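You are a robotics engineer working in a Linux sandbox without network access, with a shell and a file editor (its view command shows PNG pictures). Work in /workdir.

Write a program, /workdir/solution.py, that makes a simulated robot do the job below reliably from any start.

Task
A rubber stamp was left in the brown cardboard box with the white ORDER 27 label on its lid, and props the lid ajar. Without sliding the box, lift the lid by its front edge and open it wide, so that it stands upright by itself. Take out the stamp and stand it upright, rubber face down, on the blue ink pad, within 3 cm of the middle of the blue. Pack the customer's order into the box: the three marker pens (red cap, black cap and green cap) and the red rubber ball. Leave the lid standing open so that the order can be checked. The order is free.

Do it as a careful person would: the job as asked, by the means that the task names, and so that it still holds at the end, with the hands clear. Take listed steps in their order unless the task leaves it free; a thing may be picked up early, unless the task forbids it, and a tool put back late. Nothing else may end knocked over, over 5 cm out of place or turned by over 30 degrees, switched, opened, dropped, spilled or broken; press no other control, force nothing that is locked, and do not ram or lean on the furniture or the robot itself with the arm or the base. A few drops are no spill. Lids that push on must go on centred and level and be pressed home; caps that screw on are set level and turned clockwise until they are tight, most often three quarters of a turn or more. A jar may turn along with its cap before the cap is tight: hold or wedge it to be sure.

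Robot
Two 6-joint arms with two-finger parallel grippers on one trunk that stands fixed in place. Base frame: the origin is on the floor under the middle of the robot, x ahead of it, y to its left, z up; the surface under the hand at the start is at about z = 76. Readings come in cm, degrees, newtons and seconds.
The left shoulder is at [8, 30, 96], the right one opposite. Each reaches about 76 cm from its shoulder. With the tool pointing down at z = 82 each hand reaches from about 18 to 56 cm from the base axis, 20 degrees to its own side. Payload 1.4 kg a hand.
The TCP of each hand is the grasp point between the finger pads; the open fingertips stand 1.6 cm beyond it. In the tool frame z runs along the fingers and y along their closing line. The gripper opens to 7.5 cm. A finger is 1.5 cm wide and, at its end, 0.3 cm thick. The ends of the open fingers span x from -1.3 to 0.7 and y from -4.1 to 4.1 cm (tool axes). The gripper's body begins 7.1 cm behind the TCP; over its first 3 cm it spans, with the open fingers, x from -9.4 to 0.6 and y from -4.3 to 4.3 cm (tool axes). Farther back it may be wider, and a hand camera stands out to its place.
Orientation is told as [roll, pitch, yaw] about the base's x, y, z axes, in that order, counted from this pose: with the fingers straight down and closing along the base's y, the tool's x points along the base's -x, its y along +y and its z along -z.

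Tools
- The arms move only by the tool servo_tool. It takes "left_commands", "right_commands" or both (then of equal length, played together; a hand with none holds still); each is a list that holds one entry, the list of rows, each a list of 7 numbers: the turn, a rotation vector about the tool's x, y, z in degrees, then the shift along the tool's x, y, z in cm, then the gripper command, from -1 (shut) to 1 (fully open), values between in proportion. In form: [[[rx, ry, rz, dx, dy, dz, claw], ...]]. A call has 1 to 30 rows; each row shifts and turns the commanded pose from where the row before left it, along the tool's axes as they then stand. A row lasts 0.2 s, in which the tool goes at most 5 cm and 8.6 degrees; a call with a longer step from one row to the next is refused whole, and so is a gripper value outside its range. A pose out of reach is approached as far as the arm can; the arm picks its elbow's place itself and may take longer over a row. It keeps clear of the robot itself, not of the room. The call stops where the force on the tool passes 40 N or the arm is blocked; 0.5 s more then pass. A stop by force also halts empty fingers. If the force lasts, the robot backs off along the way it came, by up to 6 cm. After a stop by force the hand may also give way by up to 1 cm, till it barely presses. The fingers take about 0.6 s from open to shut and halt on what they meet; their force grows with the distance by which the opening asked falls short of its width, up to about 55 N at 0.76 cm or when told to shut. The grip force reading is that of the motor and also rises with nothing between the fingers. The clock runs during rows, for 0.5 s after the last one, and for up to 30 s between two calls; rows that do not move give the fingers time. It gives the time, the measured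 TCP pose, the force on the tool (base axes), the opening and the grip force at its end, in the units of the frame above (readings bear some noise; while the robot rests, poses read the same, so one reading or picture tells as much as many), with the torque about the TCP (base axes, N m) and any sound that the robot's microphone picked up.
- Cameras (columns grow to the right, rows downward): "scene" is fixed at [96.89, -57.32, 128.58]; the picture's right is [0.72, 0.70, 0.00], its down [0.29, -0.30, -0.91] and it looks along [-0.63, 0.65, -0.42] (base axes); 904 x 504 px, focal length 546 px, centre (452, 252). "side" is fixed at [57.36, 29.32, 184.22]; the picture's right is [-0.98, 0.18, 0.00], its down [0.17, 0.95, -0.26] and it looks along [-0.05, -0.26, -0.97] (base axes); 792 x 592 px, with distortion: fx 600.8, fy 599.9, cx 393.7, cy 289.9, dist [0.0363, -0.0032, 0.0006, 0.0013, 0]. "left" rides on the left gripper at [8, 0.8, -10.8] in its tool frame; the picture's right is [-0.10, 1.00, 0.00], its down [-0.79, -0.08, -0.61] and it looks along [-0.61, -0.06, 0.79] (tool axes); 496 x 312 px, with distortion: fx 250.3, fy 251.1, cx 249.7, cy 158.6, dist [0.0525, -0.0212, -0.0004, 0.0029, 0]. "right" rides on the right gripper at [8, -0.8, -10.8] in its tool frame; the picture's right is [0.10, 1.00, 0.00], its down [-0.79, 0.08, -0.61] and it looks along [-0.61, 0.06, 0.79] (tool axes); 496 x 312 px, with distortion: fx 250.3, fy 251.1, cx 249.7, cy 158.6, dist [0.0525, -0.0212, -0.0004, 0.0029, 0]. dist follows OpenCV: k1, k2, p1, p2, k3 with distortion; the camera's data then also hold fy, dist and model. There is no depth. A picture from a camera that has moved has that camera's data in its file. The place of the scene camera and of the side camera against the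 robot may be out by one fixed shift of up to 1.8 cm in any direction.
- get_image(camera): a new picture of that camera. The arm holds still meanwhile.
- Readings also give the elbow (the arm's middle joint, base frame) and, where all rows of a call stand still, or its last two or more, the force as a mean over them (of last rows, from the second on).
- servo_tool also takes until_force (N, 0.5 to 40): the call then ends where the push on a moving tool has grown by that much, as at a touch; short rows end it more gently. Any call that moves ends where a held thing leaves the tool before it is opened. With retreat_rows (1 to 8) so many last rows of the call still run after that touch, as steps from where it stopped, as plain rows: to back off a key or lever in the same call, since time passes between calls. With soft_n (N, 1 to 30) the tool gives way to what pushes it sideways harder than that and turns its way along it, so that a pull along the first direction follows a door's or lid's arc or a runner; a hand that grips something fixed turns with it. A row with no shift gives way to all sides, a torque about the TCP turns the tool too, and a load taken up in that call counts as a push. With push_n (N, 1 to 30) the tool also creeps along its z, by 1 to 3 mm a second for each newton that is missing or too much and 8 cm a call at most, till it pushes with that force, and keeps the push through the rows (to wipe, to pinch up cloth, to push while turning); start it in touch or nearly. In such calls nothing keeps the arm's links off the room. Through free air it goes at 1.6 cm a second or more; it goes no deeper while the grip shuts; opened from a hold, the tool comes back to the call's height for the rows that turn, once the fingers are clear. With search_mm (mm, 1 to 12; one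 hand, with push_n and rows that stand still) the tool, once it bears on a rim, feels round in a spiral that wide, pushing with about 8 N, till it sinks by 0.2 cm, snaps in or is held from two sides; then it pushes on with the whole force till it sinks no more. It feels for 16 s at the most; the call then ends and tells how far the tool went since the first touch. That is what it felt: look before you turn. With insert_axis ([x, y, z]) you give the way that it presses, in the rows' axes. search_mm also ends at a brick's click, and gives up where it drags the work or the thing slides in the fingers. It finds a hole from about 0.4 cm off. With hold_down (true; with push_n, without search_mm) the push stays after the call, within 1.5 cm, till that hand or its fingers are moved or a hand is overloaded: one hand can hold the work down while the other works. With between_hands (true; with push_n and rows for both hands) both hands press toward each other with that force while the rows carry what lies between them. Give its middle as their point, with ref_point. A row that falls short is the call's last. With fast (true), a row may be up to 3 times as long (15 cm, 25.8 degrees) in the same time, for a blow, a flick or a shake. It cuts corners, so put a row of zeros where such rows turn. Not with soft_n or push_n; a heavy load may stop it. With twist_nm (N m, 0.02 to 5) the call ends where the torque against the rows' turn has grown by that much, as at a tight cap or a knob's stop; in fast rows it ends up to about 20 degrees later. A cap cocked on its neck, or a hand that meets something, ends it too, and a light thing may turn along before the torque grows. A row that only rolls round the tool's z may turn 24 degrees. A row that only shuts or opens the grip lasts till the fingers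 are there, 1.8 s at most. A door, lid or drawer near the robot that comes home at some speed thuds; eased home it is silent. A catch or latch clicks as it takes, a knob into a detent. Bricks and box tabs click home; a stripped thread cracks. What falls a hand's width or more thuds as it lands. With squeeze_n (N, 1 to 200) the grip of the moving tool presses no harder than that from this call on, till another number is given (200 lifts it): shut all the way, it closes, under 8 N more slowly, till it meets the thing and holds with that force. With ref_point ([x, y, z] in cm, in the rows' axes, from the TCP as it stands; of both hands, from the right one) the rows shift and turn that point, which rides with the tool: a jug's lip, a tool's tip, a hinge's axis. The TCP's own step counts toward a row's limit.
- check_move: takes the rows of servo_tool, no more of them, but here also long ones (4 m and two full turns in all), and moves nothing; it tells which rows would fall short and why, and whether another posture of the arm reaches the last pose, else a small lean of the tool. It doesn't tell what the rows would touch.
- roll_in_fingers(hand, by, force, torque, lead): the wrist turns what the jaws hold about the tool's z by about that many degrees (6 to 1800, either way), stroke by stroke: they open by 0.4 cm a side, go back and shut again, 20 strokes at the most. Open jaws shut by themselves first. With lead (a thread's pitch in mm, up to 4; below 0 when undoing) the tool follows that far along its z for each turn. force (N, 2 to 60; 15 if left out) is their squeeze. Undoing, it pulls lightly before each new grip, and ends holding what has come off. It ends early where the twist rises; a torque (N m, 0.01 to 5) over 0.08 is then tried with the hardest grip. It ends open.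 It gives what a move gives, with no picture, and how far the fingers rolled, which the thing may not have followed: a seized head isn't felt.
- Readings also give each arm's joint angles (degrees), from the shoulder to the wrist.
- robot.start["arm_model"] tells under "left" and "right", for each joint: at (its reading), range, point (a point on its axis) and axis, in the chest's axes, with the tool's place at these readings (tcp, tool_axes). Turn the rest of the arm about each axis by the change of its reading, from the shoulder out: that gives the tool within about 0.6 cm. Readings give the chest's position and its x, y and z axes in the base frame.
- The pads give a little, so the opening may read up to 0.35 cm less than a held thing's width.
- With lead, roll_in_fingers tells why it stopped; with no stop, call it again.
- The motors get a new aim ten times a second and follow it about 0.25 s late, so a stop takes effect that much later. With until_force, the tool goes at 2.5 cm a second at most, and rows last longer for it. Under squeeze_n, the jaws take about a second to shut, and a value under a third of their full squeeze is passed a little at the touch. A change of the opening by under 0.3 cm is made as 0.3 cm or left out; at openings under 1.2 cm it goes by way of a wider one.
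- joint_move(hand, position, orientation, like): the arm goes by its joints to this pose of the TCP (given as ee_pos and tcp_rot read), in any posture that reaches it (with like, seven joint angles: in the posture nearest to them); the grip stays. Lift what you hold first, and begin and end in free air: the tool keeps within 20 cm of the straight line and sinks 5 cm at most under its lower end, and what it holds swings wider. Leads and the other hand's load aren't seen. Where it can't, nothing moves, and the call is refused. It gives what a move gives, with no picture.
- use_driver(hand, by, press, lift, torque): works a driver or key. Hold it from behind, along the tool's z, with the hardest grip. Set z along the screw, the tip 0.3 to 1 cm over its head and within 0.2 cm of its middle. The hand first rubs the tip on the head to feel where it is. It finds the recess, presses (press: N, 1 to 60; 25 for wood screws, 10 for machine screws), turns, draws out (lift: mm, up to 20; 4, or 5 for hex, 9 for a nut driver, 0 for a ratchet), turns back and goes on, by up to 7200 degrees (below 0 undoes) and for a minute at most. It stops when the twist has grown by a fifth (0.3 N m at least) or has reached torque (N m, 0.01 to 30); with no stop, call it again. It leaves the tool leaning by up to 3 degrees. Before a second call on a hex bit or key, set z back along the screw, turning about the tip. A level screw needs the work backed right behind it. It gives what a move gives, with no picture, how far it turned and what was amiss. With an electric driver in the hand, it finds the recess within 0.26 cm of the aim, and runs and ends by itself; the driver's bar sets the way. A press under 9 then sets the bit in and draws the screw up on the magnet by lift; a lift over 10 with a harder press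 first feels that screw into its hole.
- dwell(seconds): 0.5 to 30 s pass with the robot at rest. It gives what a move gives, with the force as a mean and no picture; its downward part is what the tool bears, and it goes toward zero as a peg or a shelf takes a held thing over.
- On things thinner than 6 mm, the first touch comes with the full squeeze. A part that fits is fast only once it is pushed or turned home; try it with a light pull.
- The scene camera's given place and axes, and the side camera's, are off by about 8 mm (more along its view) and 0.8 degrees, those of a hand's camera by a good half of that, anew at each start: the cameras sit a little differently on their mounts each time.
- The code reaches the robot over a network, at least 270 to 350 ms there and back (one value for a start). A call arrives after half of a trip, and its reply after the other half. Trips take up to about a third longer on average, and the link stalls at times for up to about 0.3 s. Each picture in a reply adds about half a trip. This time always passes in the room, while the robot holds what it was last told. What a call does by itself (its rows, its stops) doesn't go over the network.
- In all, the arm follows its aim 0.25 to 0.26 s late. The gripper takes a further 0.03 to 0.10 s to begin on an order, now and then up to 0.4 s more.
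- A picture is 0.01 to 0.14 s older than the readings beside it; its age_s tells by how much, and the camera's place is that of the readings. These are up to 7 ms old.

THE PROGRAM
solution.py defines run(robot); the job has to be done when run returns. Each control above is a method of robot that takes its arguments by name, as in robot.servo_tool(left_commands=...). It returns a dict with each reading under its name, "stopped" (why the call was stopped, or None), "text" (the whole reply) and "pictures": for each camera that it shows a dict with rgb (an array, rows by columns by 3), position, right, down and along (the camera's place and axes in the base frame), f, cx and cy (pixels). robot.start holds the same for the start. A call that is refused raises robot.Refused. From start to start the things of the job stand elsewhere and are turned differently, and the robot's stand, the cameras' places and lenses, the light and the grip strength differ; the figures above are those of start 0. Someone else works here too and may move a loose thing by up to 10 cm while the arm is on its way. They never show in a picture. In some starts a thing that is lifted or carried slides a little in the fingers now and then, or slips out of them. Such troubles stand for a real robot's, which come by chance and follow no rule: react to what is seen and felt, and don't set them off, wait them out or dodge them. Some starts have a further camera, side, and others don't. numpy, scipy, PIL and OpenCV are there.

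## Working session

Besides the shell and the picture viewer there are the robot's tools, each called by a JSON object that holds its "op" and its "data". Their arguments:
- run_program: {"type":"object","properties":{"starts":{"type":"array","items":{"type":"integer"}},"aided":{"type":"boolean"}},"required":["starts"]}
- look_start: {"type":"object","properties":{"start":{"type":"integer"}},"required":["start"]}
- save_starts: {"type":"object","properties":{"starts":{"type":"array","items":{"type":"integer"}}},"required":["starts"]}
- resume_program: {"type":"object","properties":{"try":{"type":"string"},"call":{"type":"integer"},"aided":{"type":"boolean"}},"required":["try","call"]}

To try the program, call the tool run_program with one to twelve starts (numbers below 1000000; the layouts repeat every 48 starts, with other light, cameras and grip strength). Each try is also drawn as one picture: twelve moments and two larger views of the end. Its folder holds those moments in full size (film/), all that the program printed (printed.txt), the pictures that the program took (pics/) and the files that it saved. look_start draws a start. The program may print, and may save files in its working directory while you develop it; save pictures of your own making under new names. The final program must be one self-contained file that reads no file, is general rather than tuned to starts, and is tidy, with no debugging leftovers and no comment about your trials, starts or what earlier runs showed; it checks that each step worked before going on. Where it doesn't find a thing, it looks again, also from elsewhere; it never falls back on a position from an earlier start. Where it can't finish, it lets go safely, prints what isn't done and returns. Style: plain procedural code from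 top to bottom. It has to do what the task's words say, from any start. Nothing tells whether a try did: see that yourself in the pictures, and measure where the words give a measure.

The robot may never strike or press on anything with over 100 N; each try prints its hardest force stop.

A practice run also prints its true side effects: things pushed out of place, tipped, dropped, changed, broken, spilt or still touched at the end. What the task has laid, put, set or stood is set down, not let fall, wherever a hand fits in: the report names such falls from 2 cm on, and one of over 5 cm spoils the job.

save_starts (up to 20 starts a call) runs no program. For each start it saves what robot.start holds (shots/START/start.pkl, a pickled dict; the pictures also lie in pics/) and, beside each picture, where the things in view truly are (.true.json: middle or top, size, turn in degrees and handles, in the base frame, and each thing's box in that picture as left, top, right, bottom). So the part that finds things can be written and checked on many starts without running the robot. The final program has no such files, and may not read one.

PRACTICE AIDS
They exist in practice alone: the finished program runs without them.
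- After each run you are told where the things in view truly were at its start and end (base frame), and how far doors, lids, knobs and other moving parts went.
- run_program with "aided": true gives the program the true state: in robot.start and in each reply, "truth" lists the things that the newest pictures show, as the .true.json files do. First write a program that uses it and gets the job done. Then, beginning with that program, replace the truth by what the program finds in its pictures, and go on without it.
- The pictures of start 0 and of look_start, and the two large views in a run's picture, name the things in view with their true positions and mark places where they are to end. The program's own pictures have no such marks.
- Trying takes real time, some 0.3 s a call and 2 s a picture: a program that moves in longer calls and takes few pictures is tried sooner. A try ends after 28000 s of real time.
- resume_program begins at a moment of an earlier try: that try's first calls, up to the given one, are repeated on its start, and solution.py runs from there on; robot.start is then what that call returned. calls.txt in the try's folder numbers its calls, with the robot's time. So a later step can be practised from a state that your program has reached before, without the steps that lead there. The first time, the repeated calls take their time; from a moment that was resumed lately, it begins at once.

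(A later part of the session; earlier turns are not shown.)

```bash
cd /workdir; cat src/d_box.py src/e_calib.py
```

```text
# ---------------------------------------------------------------- the box and its lid
# Box frame: origin in the middle of the hinge, x from the front to the back, z up.

LID_AJAR, LID_WIDE = 7.7, 98.0
LID_TOP, LID_FRONT, LID_BACK, LID_HALF, LID_SKIRT = 6.22, -23.74, -0.62, 11.52, 12.95
LID_EDGE, LID_CORNER = np.array([-24.42, 0.0, 0.3]), np.array([-24.54, 12.5, 2.22])
LABEL_MIDDLE, LABEL_HALF = np.array([-12.16, 0.0, LID_TOP]), (2.53, 5.53)
TRAY_FRONT, TRAY_HALF, TRAY_WALL = -23.4, 10.45, 5.7


def hinge(angle):
    return pose(rot([0, angle, 0]), [0, 0, 0])


def box_wire(angle=LID_AJAR, spacing=1.2):
    """Edges of the nearly shut box in the box frame, and which of them belong to the label."""
    x, (a, b) = LABEL_MIDDLE[0], LABEL_HALF
    label = [s for k in (-1, 1) for s in (([x - a + 0.4, k * b, LID_TOP], [x + a - 0.4, k * b, LID_TOP], UP),
                                          ([x + k * a, 0.4 - b, LID_TOP], [x + k * a, b - 0.4, LID_TOP], UP))]
    ahead = [-1, 0, 0.1]
    lid = [([LID_FRONT, -11, LID_TOP], [LID_FRONT, 11, LID_TOP], [-0.6, 0, 1]),
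           ([LID_BACK, -11, LID_TOP - 0.05], [LID_BACK, 11, LID_TOP - 0.05], UP),
           (LID_EDGE - [0, 9.3, 0], LID_EDGE + [0, 9.3, 0], ahead)]
    tray = [([TRAY_FRONT, -10, 0], [TRAY_FRONT, 10, 0], [-1, 0, -0.45])]
    for k in (-1, 1):
        corner = LID_CORNER * [1, k, 1]
        lid += [([LID_FRONT + 0.5, k * LID_HALF, LID_TOP], [LID_BACK - 0.5, k * LID_HALF, LID_TOP], [0, 0.4 * k, 1]),
                ([-20, k * LID_SKIRT, 0.41], [-6, k * LID_SKIRT, 0.41], [0, k, 0.25]),
                (LID_EDGE + [0, k * 9.6, 0], corner, ahead), ([-21.7, k * LID_SKIRT, 0.41], corner, [0, k, 0.2])]
        turns = np.linspace(0, 2 * np.pi, int(9.6 / spacing) + 1)[:, None]
        hole = [-24.03, k * 3.51, 3.69] + 0.73 * (np.cos(turns) * [0.11, 0, 0.99] + np.sin(turns) * [0, 1, 0])
        lid += [(p, q, [-1, 0, -0.2]) for p, q in zip(hole, hole[1:])]
    parts, H = [wire(label, spacing / 1.5), wire(lid, spacing), wire(tray, spacing)], hinge(angle)[:3, :3]
    P, D, N = (np.vstack([parts[0][i] @ H.T, parts[1][i] @ H.T, parts[2][i]]) for i in range(3))
    return P, D, N, np.arange(len(P)) < len(parts[0][0])


def seen_wire(cam, T, B, model):
    P, D, N, special = model
    P, D, N = apply(B, P), D @ B[:3, :3].T, N @ B[:3, :3].T
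    facing = (unit(T[:3, 3] - P) * N).sum(1) > 0.08
    facing &= apply(inv(T), P)[:, 2] > 4
    return P[facing], D[facing], special[facing]


def align(cam, B, model, turn, shift):
    """Coarse search for the camera pose that lays the model's edges on those of the picture."""
    grey = cv2.GaussianBlur(np.log(cam['rgb'][..., 0] + 25), (0, 0), 1.5)
    gx, gy = (cv2.Sobel(grey, cv2.CV_32F, i, 1 - i) / 8 for i in (1, 0))
    P, D, _ = seen_wire(cam, cam['T'], B, model)
    f, distance = cam['K'][0, 0], np.linalg.norm(P.mean(0) - cam['T'][:3, 3])
    span = 2 * int(min(24, f * (np.radians(turn) + shift / distance) / 2 + 1))
    moves = np.stack(np.meshgrid(*[np.arange(-span, span + 1, 2)] * 2), -1).reshape(-1, 1, 2)
    best = (-np.inf, None)
    for roll, ahead in itertools.product(np.arange(-int(turn / 1.5), int(turn / 1.5) + 1) * 1.5, (-0.5, 0, 0.5)):
        T = cam['T'] @ twist(np.array([0, 0, roll, 0, 0, ahead * shift]))
        uv = project(cam, P, T)
        d = unit(project(cam, P + 0.1 * D, T) - uv)
        Q = np.round(uv + moves).astype(int)
        u, v = Q[..., 0].clip(0, grey.shape[1] - 1), Q[..., 1].clip(0, grey.shape[0] - 1)
        across = np.minimum(np.abs(gx[v, u] * d[:, 1] - gy[v, u] * d[:, 0]), 0.04)
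        along = np.minimum(np.abs(gx[v, u] * d[:, 0] + gy[v, u] * d[:, 1]), 0.04)
        score = ((across - 0.5 * along) * in_view(cam, Q)).sum(1)
        if score.max() > best[0]:
            best = (score.max(), uv + moves[score.argmax()])
    ok = in_view(cam, best[1])
    if ok.sum() < 10:
        return np.zeros(6)
    return solve(lambda x: (project(cam, P[ok], cam['T'] @ twist(x)) - best[1][ok]).ravel() / 6,
                 np.zeros(6), [turn / 2] * 3 + [shift / 2] * 3, 3, 3)[0]


def fit_box(cam, B, model, turn, shift):
    """Camera pose at which the box at B fits the picture; turn and shift are the largest errors expected."""
    x = align(cam, B, model, turn, shift)
    warm = 2 * (cam['rgb'][..., 0] - cam['rgb'][..., 2])
    for reach in (5, 4, 3, 2, 1.5):
        T = cam['T'] @ twist(x)
        P, D, special = seen_wire(cam, T, B, model)
        shown = in_view(cam, project(cam, P, T))
        if shown.sum() < 20:
            return None
        P, D, special = P[shown], D[shown], special[shown]
        ok, hit, normal = match_edges(cam, cam['rgb'], T, P, D, reach)
        if special.any():
            ok[special], hit[special], _ = match_edges(cam, warm, T, P[special], D[special], reach)
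        x, r, H = solve(lambda x: ((project(cam, P, cam['T'] @ twist(x)) - hit) * normal).sum(1) * ok / 0.8,
                        x, [turn / 2] * 3 + [shift / 2] * 3, reach / 2.5, 2)
    good = ok & (np.abs(r) < 1.1)
    return {'T': cam['T'] @ twist(x), 'info': H, 'count': good.sum(), 'share': good.mean()}


def label_spots(cam):
    """Places and turns of pale patches of the label's size on brown card, best first."""
    cell, spots = 0.4, []
    rgb, valid, P = top_view(cam, TABLE + 7.8, (55, 0), 72, cell)
    warm, grey = (warmth(rgb) * valid).astype(np.float32), np.log(rgb.mean(-1) + 20)
    busy = np.abs(grey - cv2.GaussianBlur(grey, (0, 0), 3))
    u, v = np.mgrid[-28:29, -28:29] * cell
    for yaw in np.radians(np.arange(-90, 90, 10)):
        a, b = np.abs(u * np.cos(yaw) + v * np.sin(yaw)), np.abs(v * np.cos(yaw) - u * np.sin(yaw))
        inner = (a < LABEL_HALF[0]) & (b < LABEL_HALF[1])
        ring = (a < LABEL_HALF[0] + 3.5) & (b < LABEL_HALF[1] + 3) & ((a > LABEL_HALF[0] + 0.7) | (b > LABEL_HALF[1] + 0.7))

        def mean(image, mask):
            return cv2.filter2D(image, -1, (mask / mask.sum()).astype(np.float32))
        around = mean(warm, ring)
        score = around - mean(warm, inner) - 1.5 * np.sqrt(np.maximum(mean(warm * warm, ring) - around ** 2, 0))
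        score *= (mean(busy, inner) > 0.04) & (mean(grey, inner) > mean(grey, ring) - 0.4) & valid
        for i, j in np.argwhere((score > 0.004) & (score == cv2.dilate(score, np.ones((15, 15))))):
            spots.append((score[i, j], P[i, j], np.degrees(yaw)))
    kept = []
    for _, p, yaw in sorted(spots, key=lambda s: -s[0]):
        if all(np.linalg.norm(p - other) > 6 for other, _ in kept):
            kept.append((p, yaw))
    return kept[:3]


def box_fits(fit):
    return fit is not None and fit['count'] > 50 and fit['share'] > 0.75


def spot_box(cam):
    """The labelled box in one picture, its front towards the robot: the fit and the box frame it refers to."""
    found, model = [], box_wire()
    for p, yaw in label_spots(cam):
        yaw += 180 * (level(0, 0, yaw)[:3, 0] @ p < 0)
        for extra in (0, -5, 5):
            B = level(0, 0, yaw + extra, TABLE + 0.1)
            B[:2, 3] = (p - apply(B @ hinge(LID_AJAR), LABEL_MIDDLE))[:2]
            fit = fit_box(cam, B, model, *((8, 4) if cam['hand'] else (3, 4)))
            if box_fits(fit):
                found.append((fit, B))
                break
    return max(found, key=lambda f: f[0]['count'], default=(None, None))


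# ---------------------------------------------------------------- calibrating cameras and arms on the box

MOUNT_SPREAD = np.array([0.35] * 3 + [0.35] * 3)
OFFSET_USUAL = np.array([0.0, 0.5, 0.0, 0.5, 0.0, 0.0])
OFFSET_SPREAD = np.array([0.8, 0.7, 0.7, 3.5, 2.0, 2.5])
BASE_SPREAD = {'right': [0.2, 0.1, 0.1], 'left': [1.5, 0.6, 0.3]}
FIXED_SPREAD = np.array([0.45] * 3 + [1.0] * 3)
VIEW_NOISE = np.array([0.2] * 3 + [0.12] * 3)


def finger_wire():
    """Outline of the open fingers as their camera sees it, in the tool frame."""
    segments = []
    for k in (-1, 1):
        def at(x, y, z):
            return [x, k * (OPEN / 2 + y), z]
        segments += [(at(0.62, 0.22, 1.3), at(0.52, 0.71, -0.9), UP), (at(0.52, 0.86, -1.5), at(0.65, 2.22, -5.1), UP),
                     (at(-0.7, 0, 1.2), at(-4.19, 0.2, -2.6), UP)] + [(at(0.3, 0, 1.69), at(0.3, 0.3, 1.69), UP)] * 3
    return wire(segments, 0.42)[:2]


def fit_mount(hand):
    """How the camera sits on its gripper, from the fingers in the mean of the pictures taken so far."""
    arm = S[hand]
    cam = dict(arm['lens'], T=arm['seat'])
    image = 60 * np.log(np.mean(arm['pictures'], 0) + 20)
    grey = cv2.GaussianBlur(image.mean(-1), (0, 0), 1.2)
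    gx, gy = (cv2.Sobel(grey, cv2.CV_32F, i, 1 - i) / 8 for i in (1, 0))
    P, D = finger_wire()
    d = unit(project(cam, P + 0.1 * D) - project(cam, P))
    shifts = np.stack(np.meshgrid(*[np.arange(-1, 1.01, 0.1)] * 2, np.arange(-1.35, 1.36, 0.15)), -1).reshape(-1, 3)
    uv = project(cam, P, cam['T'] @ pose(np.eye(3), shifts))
    score = np.minimum(np.abs(sample(gx, uv) * d[:, 1] - sample(gy, uv) * d[:, 0]), 4).sum(1)
    x = np.r_[0, 0, 0, shifts[score.argmax()]]
    for reach in (3, 2, 1.5):
        ok, hit, normal = match_edges(cam, image, cam['T'] @ twist(x), P, D, reach, 2)
        x, _, H = solve(lambda x: ((project(cam, P, cam['T'] @ twist(x)) - hit) * normal).sum(1) * ok / 0.8,
                        x, MOUNT_SPREAD, 1.2, 2)
    arm['mount'] = x
    arm['fingers'] = x, np.linalg.cholesky(H + np.diag(MOUNT_SPREAD ** -2)).T


def eye(hand):
    """The hand camera's pose in the tool frame."""
    return S[hand]['seat'] @ twist(S[hand]['mount'])


def gripper_mask(hand, opening):
    cam = dict(S[hand]['lens'], T=eye(hand))
    mask = np.zeros(cam['hidden'].shape, np.uint8)
    outline = np.array([(-7, 0, -6), (-0.4, 0, 1.7), (0.7, 0.1, 1.7), (0.55, 0.8, -1.2), (0.7, 2.35, -5.4),
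                        (0.7, 2.35, -6.6), (-6, 2.35, -9)])
    w = opening / 2 + 2.35
    shapes = [(outline + [0, opening / 2, 0]) * [1, k, 1] for k in (-1, 1)]
    shapes.append([(0.7, -max(w, 4), -6.3), (0.7, max(w, 4), -6.3), (0.7, 5, -8.5), (0.7, -5, -8.5)])
    for shape in shapes:
        cv2.fillPoly(mask, [np.round(project(cam, shape)).astype(np.int32)], 1)
    return cv2.dilate(mask, cv2.getStructuringElement(cv2.MORPH_ELLIPSE, (9, 9))) > 0


def seen_through(name, picture):
    """A picture with the best known pose of its camera."""
    cam = camera(picture)
    cam['name'], cam['given'] = name, cam['T']
    if name in SIDE:
        cam['hand'], cam['q'] = name, joints(name, shifted(cam['T'], S[name]['base']) @ inv(S[name]['seat']))
        cam['hidden'] = gripper_mask(name, width(name))
    cam['T'] = true_camera(cam)
    return cam


def true_camera(cam):
    if cam['hand']:
        return tool_at(cam['hand'], cam['q'] + S[cam['hand']]['offset']) @ eye(cam['hand'])
    return cam['given'] @ twist(S['fixed'][cam['name']])


def look(name):
    return seen_through(name, S['robot'].get_image(camera=name)['pictures'][name])


def note_view(cam, fit, B):
    """Keep a fitted picture of the box as a measurement of its camera against the box."""
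    spread = np.linalg.inv(fit['info'] / 3 + 1e-3 * np.eye(6)) + np.diag(VIEW_NOISE ** 2) * bool(cam['hand'])
    S['views'].append((cam, inv(fit['T']) @ B, np.linalg.cholesky(np.linalg.inv(spread)).T))


def adjust():
    """Solve all views together for the box's place and the errors of arms and cameras; returns each view's misfit."""
    names, B = list(S['fixed']), S['box']

    def residual(x):
        S['box'] = level(B[0, 3] + x[0], B[1, 3] + x[1], yaw_of(B) + x[2], TABLE + 0.1 + x[3])
        out = []
        for hand, part in zip(SIDE, x[4:34].reshape(2, 15).copy()):
            arm = S[hand]
            arm['offset'], arm['base'], arm['mount'] = part[:6] + OFFSET_USUAL, part[6:9], part[9:]
            out.append(arm['fingers'][1] @ (arm['mount'] - arm['fingers'][0]))
        S['fixed'] = dict(zip(names, x[34:].reshape(-1, 6).copy()))
        out += [W @ untwist(G @ inv(S['box']) @ true_camera(cam)) for cam, G, W in S['views']]
        return np.concatenate(out)
    x = np.concatenate([np.zeros(4)] + [np.r_[S[h]['offset'] - OFFSET_USUAL, S[h]['base'], S[h]['mount']] for h in SIDE]
                       + [S['fixed'][name] for name in names])
    spread = np.concatenate([[30, 30, 30, 0.05]] + [np.r_[OFFSET_SPREAD, BASE_SPREAD[h], [9] * 6] for h in SIDE]
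                            + [FIXED_SPREAD] * len(names))
    _, r, _ = solve(residual, x, spread, 2.5, 3)
    return np.linalg.norm(r[12:].reshape(-1, 6), axis=1)


def viewpoints(hand, target, points, distances, tilts=(0, 70), count=6000):
    """Reachable, clear tool poses whose camera looks at the target, with the share of the points each one shows."""
    pick = np.random.default_rng(1)
    towards = target - arm_root(hand)
    heading = np.degrees(np.arctan2(towards[1], towards[0])) + pick.uniform(-55, 55, count)
    R = tool_axes(heading, pick.uniform(*tilts, count), pick.uniform(-110, 110, count))
    sight = unit(np.c_[pick.uniform(-0.12, 0.12, count), pick.uniform(-0.36, -0.1, count), np.ones(count)])
    T = pose(R, target - (R @ apply(eye(hand), sight * pick.uniform(*distances, (count, 1)))[..., None])[..., 0])
    T = T[(slack(hand, T) > 6) & (T[:, 2, 3] < TABLE + 36)]
    if len(T):
        T = T[clearance(hand, T, OPEN, scene_blocks() + robot_blocks(hand)) > 5]
    if not len(T):
        return T, np.zeros(0)
    cam = dict(S[hand]['lens'], hidden=gripper_mask(hand, OPEN))
    return T, in_view(cam, project(cam, points, T @ eye(hand))).mean(1)


def calibrate(hand, wanted=6):
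    """Look at the box from several postures, as different as can be, and adjust after each."""
    model, taken, good = box_wire(), [], 0
    for _ in range(wanted + 5):
        B = S['box']
        middle = apply(B, [-14, 0, 7])
        far = max(0.0, np.linalg.norm((middle - arm_root(hand))[:2]) - 62)
        T, shown = viewpoints(hand, middle, apply(B, model[0]), (26 + far / 2, 38 + far))
        if not len(T) or good >= wanted:
            break
        q = joints(hand, T)
        steep = unit((T @ eye(hand))[:, :3, 3] - middle) @ (B @ hinge(LID_AJAR))[:3, 2]
        scale = [1, 1, 1, 1, 1, 0.6]
        novelty = np.min([np.linalg.norm((q - t) * scale, axis=1) for t in taken], 0) if taken else -np.abs(q[:, 5]) / 5
        best = np.argmax(np.minimum(novelty, 55) + 150 * np.minimum(shown, 0.92) + 150 * np.minimum(steep, 0.45)
                         - np.abs(q - read_joints(hand)).max(1) / 12)
        taken.append(q[best])
        travel(hand, T[best])
        cam = look(hand)
        S[hand]['pictures'].append(cam['rgb'])
        fit = fit_box(cam, B, model, *((10, 4) if good == 0 else (4, 2)))
        if not box_fits(fit):
            fit, B = spot_box(cam)
        if fit:
            note_view(cam, fit, B)
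            fit_mount(hand)
            misfit = adjust()
            dbg('view', hand, fit['count'], round(fit['share'], 2), misfit.round(1))
            if good >= 2 and misfit.max() > 6:
                del S['views'][misfit.argmax()]
                adjust()
            good = sum(view[0]['hand'] == hand for view in S['views'])
    dbg(hand, S[hand]['offset'], S[hand]['base'], S[hand]['mount'], S['box'][:3, 3], yaw_of(S['box']))
    if good < 3:
        raise Trouble('the %s hand camera does not make out the box' % hand)


def find_box():
    """Find the box in the fixed cameras, failing that by looking round with the hand cameras."""
    def pictures():
        for name in S['fixed']:
            yield seen_through(name, S['robot'].start['pictures'][name])
        if S['views']:
            return
        for hand in SIDE:
            travel(hand, home(hand))
        for name in S['fixed']:
            yield look(name)
        for swing, hand in itertools.product((25, 0, -25), SIDE):
            if not S['views']:
                travel(hand, tool_at(hand, [-SIDE[hand] * swing, 0, 90, 60, 0, 0]))
                yield look(hand)
                travel(hand, home(hand))
    for cam in pictures():
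        fit, B = spot_box(cam)
        if fit:
            S['box'] = B
            note_view(cam, fit, B)
            adjust()
    if not S['views']:
        raise Trouble('the box with the label is not to be seen')
```

```bash
cd /workdir; cat src/f_things.py src/g_lid.py
```

```text
# ---------------------------------------------------------------- finding things in pictures
# A shape is a list of outline samples (where the colour changes), spots of known colour, and balls that fill it.

PENS = ('red pen', 'black pen', 'green pen')
ORDER = ('ball',) + PENS
NAMES = ('pad', 'stamp') + ORDER
KNOB_HEIGHT, PAD_HEIGHT, TRAY_FLOOR = 6.2, 1.45, 0.2

# Least and greatest log(red/green), log(blue/green), log(red/blue) and log(green) of a colour.
COLOURS = {'white': ((-0.1, -0.12, -0.13, 4.2), (0.1, 0.1, 0.16, 9)),
           'red': ((0.33, -0.25, 0.3, 0), (9, 0.2, 9, 9)),
           'green': ((-9, -9, -0.4, 0), (-0.14, -0.12, 0.3, 9)),
           'black': ((-0.09, -0.11, -0.13, 0), (0.12, 0.12, 0.16, 4.85)),
           'ball': ((0.2, -9, 0.45, 0), (9, 0.25, 9, 9)),
           'blue': ((-9, 0.2, -9, 0), (-0.1, 9, -0.42, 9)),
           'wood': ((0.16, -0.8, 0.41, 0), (0.6, -0.21, 1.3, 9)),
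           'card': ((0.02, -0.45, 0.15, 0), (0.35, -0.1, 0.7, 9))}

# How a colour stands out from the ground: two sets of weights for the log colours, and the most that any other edge counts.
CONTRASTS = {'white': (0, 0, 4, -5, 0, 5, -1), 'red': (3, -3, 0) * 2 + (-1,), 'green': (-3, 6, -3) * 2 + (-1,),
             'black': (0,) * 6 + (1,), 'ball': (4, -2, -2) * 2 + (-1,), 'blue': (-3.5, 0, 3.5) * 2 + (-1,),
             'wood': (5, 0, -5) * 2 + (0.7,), 'card': (0,) * 6 + (1,)}


def round_edge(colour, axis, stations, turns=(0, 180), bulge=0.0):
    """Outline samples of a round part at (distance along the axis, radius); turn 90 is the axis' end."""
    return [np.r_[np.multiply(axis, t), axis, r, np.radians(turn), bulge, np.zeros(6), CONTRASTS[colour]]
            for t, r in stations for turn in turns]


def straight_edge(colour, a, b, spacing, faces=(0, 0, 0, 0, 0, 0)):
    """Samples of an edge; with the normals of its two faces, it counts only where it bounds the view of the part."""
    P, D, _ = wire([(a, b, UP)], spacing)
    return [np.r_[p, d, 0, 0, 0, faces, CONTRASTS[colour]] for p, d in zip(P, D)]


def brick_edges(colour, middle, half, spacing):
    rows, axes = [], np.eye(3)
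    for i, j, k in ((0, 1, 2), (1, 2, 0), (2, 0, 1)):
        for a, b in itertools.product((-1, 1), repeat=2):
            centre = middle + (a * axes[j] + b * axes[k]) * half
            if half[i] > 0.5:
                rows += straight_edge(colour, centre - axes[i] * half, centre + axes[i] * half, spacing, np.r_[a * axes[j], b * axes[k]])
    return rows


def make_shape(outline, spots, balls=(), rests=(), yaws=(0,), plain=1.0):
    """Rests are the turns and heights in which the thing can lie; plain is the share of it that is sure to show its colour."""
    return {'outline': np.array(outline), 'spots': [(colour, np.array(P, float)) for colour, P in spots], 'plain': plain,
            'balls': np.array(balls, float), 'rests': rests, 'yaws': np.array(yaws, float)}


def pen_shape(colour):
    """x runs along the pen towards its cap."""
    x = [1, 0, 0]
    outline = (round_edge('white', x, [(t, 0.87) for t in np.linspace(-5.4, 1.5, 7)])
               + round_edge('white', x, [(-5.9, 0)], (270, 270), 0.87) + round_edge('white', x, [(2.0, 0)], (90, 90), 0.9)
               + round_edge(colour, x, [(t, 0.93) for t in (2.7, 3.7, 4.7, 5.7)]) + round_edge(colour, x, [(5.85, 0.9)], (60, 120)))
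    spots = [('white', [(t, 0, 0.4) for t in (0, -1.2, -3.5, -4.6, 1)]), (colour, [(t, 0, 0.3) for t in (3, 3.8, 4.6, 5.4, 6)])]
    return make_shape(outline, spots, [(t, 0, 0, 0.92) for t in np.linspace(-5.85, 5.85, 11)],
                      [(np.eye(3), 0.9)], range(0, 360, 10))


def stamp_shape():
    """The origin is the middle of the knob, z runs from the rubber to the knob and x along the block."""
    outline = (round_edge('wood', UP, [(0, 1.53)], range(-22, 203, 22)) + round_edge('wood', UP, [(-1.4, 1.2), (-2.3, 0.85), (-3.3, 0.7)])
               + brick_edges('wood', np.array([0, 0, -5.12]), np.array([3.0, 1.42, 0.72]), 1.1))
    spots = [('wood', [(0, 0, 0), (0.6, 0, 0), (-0.6, 0, 0), (0, 0.6, 0), (0, -0.6, 0), (0, 0, -1.5)]),
             ('wood', [(x, y, -4.6) for x in (-2.2, -1.2, 1.2, 2.2) for y in (-0.7, 0.7)])]
    balls = [(0, 0, 0, 1.55), (0, 0, -1.5, 1.2), (0, 0, -3, 0.8)] + [(x, y, -5.3, 0.9) for x in (-2.2, -0.75, 0.75, 2.2) for y in (-0.6, 0.6)]
    return make_shape(outline, spots, balls, [(np.eye(3), KNOB_HEIGHT), (rot([90, 0, 0]), 1.52), (rot([0, 109, 0]), 1.52)], range(0, 360, 15))


def tray_shape():
    x, y, z = TRAY_FRONT, TRAY_HALF, TRAY_WALL
    edges = [([x, -10, 0], [x, 10, 0])]
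    for k in (-1, 1):
        edges += [([x, k * 2.4, z], [x, k * 10.2, z]), ([-19.5, k * y, z - 0.15], [-2.7, k * y, z - 0.15]),
                  ([-22.5, k * y, 0], [-1.5, k * y, 0]), ([x, k * y, 0.3], [x, k * y, z - 0.5]), ([-2.2, k * y, 5.1], [-0.4, k * y, 1])]
    return make_shape([row for a, b in edges for row in straight_edge('card', a, b, 1.5)],
                      [('card', [(u, v, 2) for u in (-21, -15, -9, -3) for v in (-8.5, 0, 8.5)])])


def lid_shape():
    edges = [([LID_FRONT, -11, LID_TOP], [LID_FRONT, 11, LID_TOP]), (LID_EDGE - [0, 9.3, 0], LID_EDGE + [0, 9.3, 0])]
    for k in (-1, 1):
        corner = LID_CORNER * [1, k, 1]
        edges += [([LID_FRONT, k * LID_HALF, LID_TOP], [-8, k * LID_HALF, LID_TOP]), ([-21.7, k * LID_SKIRT, 0.41], [-8, k * LID_SKIRT, 0.41]),
                  (LID_EDGE + [0, k * 9.6, 0], corner), ([-21.7, k * LID_SKIRT, 0.41], corner), (corner, [LID_FRONT, k * LID_HALF, LID_TOP])]
    return make_shape([row for a, b in edges for row in straight_edge('card', a, b, 1.3)],
                      [('card', [(-23, y, z) for y in (-9, -6, 0, 6, 9) for z in (1.5, 5.5)])])


SHAPES = {name: pen_shape(name.split()[0]) for name in PENS}
SHAPES['stamp'], SHAPES['tray'], SHAPES['lid'] = stamp_shape(), tray_shape(), lid_shape()
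SHAPES['ball'] = make_shape(round_edge('ball', [0.6, 0.64, 0.48], [(0, 2.25)], range(0, 360, 15)),
                            [('ball', 1.9 * unit(list(itertools.product((-1, 0, 1), repeat=3))))], [(0, 0, 0, 2.25)], [(np.eye(3), 2.25)], plain=0.45)
SHAPES['pad'] = make_shape(brick_edges('blue', np.zeros(3), np.array([4.8, 2.9, 0.02]), 1.0),
                           [('blue', [(x, y, 0) for x in (0, -3.5, 3.5) for y in (0, -1.8, 1.8)])], (), [(np.eye(3), PAD_HEIGHT)], range(0, 180, 10))


def screened(blocks, origin, P):
    """Which points lie behind a block, seen from the origin."""
    behind = np.zeros(P.shape[:-1], bool)
    P = P - 0.7 * unit(P - origin)
    for T, half, rounding in blocks:
        a, half = apply(T, origin), half + rounding
        d = apply(T, P) - a + 1e-9
        near, far = (-half * np.sign(d) - a) / d, (half * np.sign(d) - a) / d
        behind |= np.maximum(near.max(-1), 0) < np.minimum(far.min(-1), 1)
    return behind


def overlaps(balls, origins, P):
    """Which lines of sight through the points meet one of the balls."""
    centres = balls[:, :3] - origins
    along = unit(P - origins) @ np.swapaxes(centres, -1, -2)
    return ((centres ** 2).sum(-1)[:, None] - along ** 2 < balls[:, 3] ** 2).any(-1)


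def colours_at(cam, P):
    """Log colours at points (poses by samples), and which of them the picture shows."""
    if 'log' not in cam:
        cam['log'] = np.log(cam['rgb'] + 12)
    uv = project(cam, P).astype(np.float32)
    found = [cv2.remap(cam['log'], part[..., 0], part[..., 1], cv2.INTER_LINEAR) for part in np.array_split(uv, len(uv) // 30000 + 1)]
    return np.concatenate(found), in_view(cam, uv, 1)


def has_colour(L, colour):
    low, high = COLOURS[colour]
    features = L @ np.array([[1, -1, 0], [0, -1, 1], [1, 0, -1], [0, 1, 0]]).T
    return np.clip(0.5 + np.minimum(features - low, high - features).min(-1) / 0.06, 0, 1)


def judge(cam, shape, T, step, screens):
    """For poses T: the score, the share of the outline in view, how well that is marked, and the worst colour match."""
    rows, origin = shape['outline'], cam['T'][:3, 3]
    centre, axis, radius, turn, bulge, one, two, first, second, most = np.split(rows, [3, 6, 7, 8, 9, 12, 15, 18, 21], axis=1)
    sight = centre - apply(inv(T), origin[None])
    step = np.maximum(step, 1.3 * np.linalg.norm(sight, axis=-1, keepdims=True) / cam['K'][0, 0])
    sight = unit(sight)
    side = unit(np.cross(axis, sight))
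    out = np.cos(turn) * side + np.sin(turn) * np.cross(sight, side)
    out *= np.where((out * (one + two)).sum(-1, keepdims=True) < 0, -1, 1)
    counts = (sight * one).sum(-1) * (sight * two).sum(-1) <= 0
    edge = centre + radius * out + bulge * np.cross(axis, side)
    if shape is SHAPES['stamp']:
        counts &= ~overlaps(shape['balls'], apply(inv(T), origin[None]), edge + 0.35 * out)
    (inner, shown), (outer, beside) = (colours_at(cam, apply(T, edge + k * step * out)) for k in (-1, 1))
    shown &= beside & counts & ~screened(screens, origin, apply(T, edge))
    change = inner - outer
    plain = np.abs(change).mean(-1) * 4 + np.abs(change[..., 0] - change[..., 2]) * 4
    marked = np.max([(change * first).sum(-1), (change * second).sum(-1), np.minimum(plain, most[:, 0])], 0).clip(-0.5, 1)
    score = (np.where(shown, marked, 0.35) * counts).sum(1) / counts.sum(1)
    worst = np.ones(len(T))
    for colour, P in shape['spots']:
        L, seen = colours_at(cam, apply(T, P))
        seen &= ~screened(screens, origin, apply(T, P))
        match = np.minimum(np.where(seen, has_colour(L, colour), 0.45).mean(1) / shape['plain'], 1)
        score += 0.7 * match / len(shape['spots'])
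        worst = np.minimum(worst, match)
    return score, shown.sum(1) / counts.sum(1), (marked * shown).sum(1) / np.maximum(shown.sum(1), 1), worst


def sharpen(cam, shape, poses, spread, screens, step=0.45):
    """Close in on the best of poses(x), starting round x = 0; returns the pose and its verdict."""
    pick, x, spread = np.random.default_rng(2), np.zeros(len(spread)), np.array(spread, float)
    for _ in range(8):
        tries = x + spread * pick.normal(size=(160, len(x)))
        best = tries[np.argsort(-judge(cam, shape, poses(tries), step, screens)[0])[:14]]
        x, spread, step = best.mean(0), 0.3 * spread + 0.7 * best.std(0), max(0.13, 0.8 * step)
    T = poses(x[None])
    return T[0], [v[0] for v in judge(cam, shape, T, 0.35, screens)]


def ring(centre, radius):
    return centre + np.vstack([np.zeros(3), rot(np.arange(0, 360, 30)[:, None] * UP) @ [radius, 0, 0]])


def slid(T):
    """Poses near T, shifted in x and y and turned about the vertical."""
    return lambda x: pose(rot(x[:, 2:] * UP) @ T[:3, :3], T[:3, 3] + x * [1, 1, 0])


def in_tray(P, margin=0.0):
    Q = apply(inv(S['box']), P)
    return (Q[..., 0] > TRAY_FRONT + margin) & (Q[..., 0] < -margin) & (np.abs(Q[..., 1]) < TRAY_HALF - margin)


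def support(P):
    """Height of what a thing stands on at these places."""
    z = TABLE + TRAY_FLOOR * in_tray(P)
    if 'pad' in S['things']:
        z = z + PAD_HEIGHT * (np.abs(apply(inv(S['things']['pad']), P)[..., :2]) < [5.5, 3.6]).all(-1)
    return z


def screens_for(cam, name=None):
    """What may stand between this camera and the thing that is looked for."""
    screens = box_blocks() + [b for hand in SIDE if hand != cam['hand'] for b in arm_blocks(hand)]
    screens += [b for tall in ('stamp', 'ball') if tall != name and tall in S['things'] for b in thing_blocks(tall, S['things'][tall])]
    for hand in SIDE:
        if S[hand]['holds'] not in (None, name):
            screens += thing_blocks(S[hand]['holds'], where(hand) @ inv(S[hand]['grip']))
    return screens


def convincing(verdict, share, marked=0.84):
    return verdict[1] > share and verdict[2] > marked and verdict[3] > 0.55


def find(cam, name, centre, reach, share=0.55):
    """The pose of a thing that rests within reach of the centre, or None; a wide search asks for a better match."""
    shape, screens = SHAPES[name], screens_for(cam, name)
    steps = np.arange(-reach, reach + 0.1, 0.5)
    grid = np.stack(np.broadcast_arrays(centre[0] + steps[:, None], centre[1] + steps, 0.0), -1).reshape(-1, 3)
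    allowed = (grid[:, 0] > 15) | (np.abs(grid[:, 1]) > 42)
    for spot in [] if cam['hand'] else S['empty'].get(name, []):
        allowed &= np.linalg.norm(grid[:, :2] - spot[:2], axis=1) > 4
    grid = grid[allowed]
    ground, found = (TABLE if name == 'pad' else support(grid)), []
    for R, height in shape['rests'] if len(grid) else ():
        grid[:, 2] = ground + height
        L, shown = colours_at(cam, grid[:, None] + ring(np.zeros(3), {'pad': 2.5, 'ball': 1.2}.get(name, 0))[::3])
        P = grid[((has_colour(L, shape['spots'][0][0]) > 0.5) & shown).any(1) | (reach < 3)]
        T = pose(rot(shape['yaws'][:, None] * UP) @ R, P[:, None]).reshape(-1, 4, 4)
        for colour, spots in shape['spots'][::-1]:
            if len(T):
                L, shown = colours_at(cam, apply(T, spots[::2]))
                T = T[np.where(shown, has_colour(L, colour), 0.5).mean(1) > 0.45 * shape['plain']]
        if not len(T):
            continue
        T = T[np.random.default_rng(3).permutation(len(T))[:30000]]
        score = np.concatenate([judge(cam, shape, part, 0.5, screens)[0] for part in np.array_split(T, len(T) // 3000 + 1)])
        for _ in range(2):
            best = T[score.argmax()]
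            if score.max() > 0.75:
                found.append(sharpen(cam, shape, slid(best), (0.4, 0.4, 6), screens))
            score[np.linalg.norm(T[:, :3, 3] - best[:3, 3], axis=1) < 2] = 0
    found.sort(key=lambda f: -f[1][0] - 0.1 * f[0][2, 2])
    found and dbg('find', name, cam['name'], *[(T[:3, 3].round(1), round(yaw_of(T)), np.array(v)) for T, v in found[:1]])  # dbg
    return next((T for T, verdict in found if convincing(verdict, share, 0.72 if reach < 3 else 0.84)), None)


# ---------------------------------------------------------------- what is in the way

def tray_blocks():
    B, up = S['box'], TRAY_WALL / 2
    return [block(B, [TRAY_FRONT, 0, up], [0.15, TRAY_HALF, up])] + [
        block(B, [TRAY_FRONT / 2, k * TRAY_HALF, up], [-TRAY_FRONT / 2, 0.15, up]) for k in (-1, 1)]


def box_blocks():
    return tray_blocks() + [block(S['box'] @ hinge(S['lid']), [-12.2, 0, 3.2], [12.2, LID_SKIRT - 0.3, 3.0])]


def thing_blocks(name, T):
    """Packed things count as a little thinner, since a finger may brush them."""
    if name == 'stamp':
        return [block(T, [0, 0, 0], [0, 0, 0], 1.55), block(T, [0, 0, -2.5], [0, 0, 1.5], 1.0), block(T, [0, 0, -5.3], [3.1, 1.6, 0.9])]
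    if name == 'pad':
        return [block(T, [0, 0, -0.6], [5.5, 3.6, 0.75])]
    brush = 0.5 * in_tray(T[:3, 3])
    return [block(T, [0, 0, 0], [0, 0, 0], 2.25 - brush) if name == 'ball' else block(T, [0, 0, 0], [5.9, 0, 0], 0.95 - brush)]


def scene_blocks(*without):
    """The box, the loose things, and walls round the part of the bench that is known to be free."""
    B = S['box']
    if B is None:
        return []
    y = np.r_[apply(inv(B), S['free'] + [T[:3, 3] for T in S['things'].values()])[:, 1], -21, 21]
    blocks = [block(B, [0, y.min() - 34, 30], [33, 20, 30]), block(B, [0, y.max() + 38, 30], [22, 20, 30]), block(B, [30, 0, 6], [20, 60, 6])]
    return blocks + box_blocks() + [b for name, T in S['things'].items() if name not in without for b in thing_blocks(name, T)]


def load_of(hand):
    """What the hand holds, as balls in the tool frame."""
    if S[hand]['holds'] is None:
        return None
    balls = SHAPES[S[hand]['holds']]['balls']
    return np.c_[apply(inv(S[hand]['grip']), balls[:, :3]), balls[:, 3]]


# ---------------------------------------------------------------- opening the lid
# The open gripper lies on its side. Its lower finger lifts the front edge, then presses the inside of the lid
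# back to the stop, from where the fold springs back to about upright.

LIFTED, LID_INSIDE = 68.0, np.array([-20.3, 0.0, 6.4])


def finger_pose(B, heading, tilt, roll, point, depth):
    """Tool pose with the inner face of the lower finger at a point of the box frame, depth cm from its tip."""
    R = B[:3, :3] @ tool_axes(heading, tilt, roll)
    return pose(R, apply(B, point) - R @ [0.0, -np.sign(R[2, 1]) * OPEN / 2, 1.6 - depth])


def hook_pose(B, hook, angle, depth, drop=0.0):
    along, *axes = hook
    return finger_pose(B, *axes, apply(hinge(angle), LID_EDGE + [0, along, 0]) - drop * UP, depth)


def push_pose(B, hook, angle):
    along, *axes = hook
    return finger_pose(B, *axes, apply(hinge(angle), LID_INSIDE + [0, along, 0]), 0.0)


def hook_depth(angle):
    return np.interp(angle, [14, 25, 68], [0.65, 1.4, 2.2])


def lift_path(B, hook, first, last, step):
    angles = np.linspace(first, last, int(np.ceil((last - first) / step)) + 1)
    return np.array([hook_pose(B, hook, a, hook_depth(a)) for a in angles])


def plan_hook(angle):
    """The hand, the way of hooking and the way of pushing that open the lid widest with room to spare."""
    B, plans, loose = S['box'], [], [b for name, T in S['things'].items() for b in thing_blocks(name, T)]
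    for hand, along, roll in itertools.product(SIDE, (-7.5, -4, 0, 4, 7.5), (-90, 90)):
        hooks, pushes = [], []
        for heading, tilt in itertools.product((-20, -10, 0, 10, 20), (68, 72, 76)):
            hook = along, heading, tilt, roll
            path = np.concatenate([[hook_pose(B, hook, angle, -5, -0.5)], lift_path(B, hook, min(angle, LIFTED), LIFTED, 15)])
            room, clear = slack(hand, path).min(), clearance(hand, path[:2], OPEN, loose).min()
            if room > 2 and clear > 0.3:
                hooks.append((min(room, 10) / 4 + 2 * min(clear, 1.5) - abs(heading) / 8 - abs(tilt - 76) / 5, hook))
        for heading, tilt in itertools.product((-20, -10, 0, 10, 20), (76, 82, 88, 94)) if hooks else ():
            push, angles = (along, heading, tilt, roll), np.arange(84, LID_WIDE + 0.1)
            reached = angles[slack(hand, np.array([push_pose(B, push, a) for a in angles])) > -3]
            if len(reached):
                pushes.append((reached.max() - abs(heading) / 30 - abs(tilt - 80) / 30, push, reached.max()))
        if pushes:
            plans.append((max(hooks)[0] + max(pushes)[0] - abs(along) / 6, hand, max(hooks)[1]) + max(pushes)[1:])
    if not plans:
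        raise Trouble('the front edge of the lid is out of reach')
    return max(plans)[1:]


def lid_angle(cams, low=0, high=100):
    """The lid's angle that the pictures support best."""
    angles = np.arange(low, high, 0.5)
    T, evidence = np.array([S['box'] @ hinge(a) for a in angles]), 0
    for cam in cams:
        screens = tray_blocks() + [b for hand in SIDE if hand != cam['hand'] for b in arm_blocks(hand)]
        _, share, marked, colour = judge(cam, SHAPES['lid'], T, 0.4, screens)
        evidence = evidence + share * (marked - 0.5) + 0.3 * colour
    return angles[np.convolve(evidence, [1, 2, 1], 'same').argmax()]


def box_from_close(hand, angle):
    """The box as this hand's camera finds it from where the hand is now."""
    cam = look(hand)
    fit = fit_box(cam, S['box'], box_wire(angle, 0.4), 0.7, 1.2)
    dbg('close', fit and (fit['count'], round(fit['share'], 2), untwist(inv(cam['T']) @ fit['T'])))
    if fit is None or fit['share'] < 0.62 or fit['count'] < 50:
        raise Trouble('the box is not where it was')
    return cam['T'] @ inv(fit['T']) @ S['box']


def hook_and_lift(hand, hook, angle):
    """Get the lower finger under the front edge and raise it; returns the box frame as seen from close."""
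    B = S['box']
    travel(hand, hook_pose(B, hook, angle, -5, -0.5))
    for depth in (-1.4, hook_depth(angle)):
        if angle < 20:
            B = box_from_close(hand, angle)
        goal = hook_pose(B, hook, angle, depth, 0.6 if angle < 20 else 1.2)
        rebase(hand)
        must(glide(hand, goal, 0.5))
        settle(hand, goal, 0.18, 3)
    if angle < 14:
        must(follow(hand, lift_path(B, hook, angle - 1.5, 20, 1.0)))
        risen = lid_angle([look(hand)], 3, 26)
        dbg('risen', risen)
        if risen < 15:
            glide(hand, hook_pose(B, hook, 20, -5))
            raise Trouble('the finger has missed the edge of the lid')
        angle = 22
    must(follow(hand, lift_path(B, hook, angle - 2, LIFTED, 2.0)))
    return B


def swing_lid():
    hand, hook, push, widest = plan_hook(S['lid'])
    dbg('hook', hand, hook, push, widest)
    set_fingers(hand, OPEN)
    if S['lid'] < LIFTED:
        B = hook_and_lift(hand, hook, S['lid'])
    else:
        B = S['box']
        travel(hand, shifted(push_pose(B, push, S['lid']), -11 * B[:3, 0]))
    begin = max(S['lid'], LIFTED)
    must(glide(hand, push_pose(B, push, begin), 0.8))
    must(follow(hand, [push_pose(B, push, a) for a in np.linspace(begin, widest, int(widest - begin) // 2 + 2)]))
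    dbg('tip', apply(inv(B @ hinge(widest)) @ where(hand), [0, 3.75 * np.sign(push[3]), 1.6]))
    look('scene')  # dbg
    S['robot'].dwell(seconds=2)
    must(glide(hand, push_pose(B, push, 82), 0.6))
    must(glide(hand, shifted(aimed(hand), -12 * B[:3, 0])))
    S['lid'] = 85.0
    return hand


def check_lid(hand):
    """Measure the lid's angle with the fixed cameras and a hand camera."""
    B = S['box']
    points = np.vstack([apply(B @ hinge(a), SHAPES['lid']['outline'][::4, :3]) for a in (S['lid'], 45)])
    S['lid'] = lid_angle([view(hand, apply(B, [-7, 0, 16]), points, (34, 48))] + [look(name) for name in S['fixed']])
    dbg('lid', S['lid'])


def open_lid():
    for _ in range(4):
        try:
            check_lid(swing_lid())
        except Trouble as trouble:
            print('Opening the lid again:', trouble)
            dbg('TROUBLE', trouble)
            for hand in SIDE:
                back_off(hand)
            relocate_box()
        if S['lid'] > 81:
            return
    if S['lid'] < 72:
        raise Trouble('the lid does not stay open')
```

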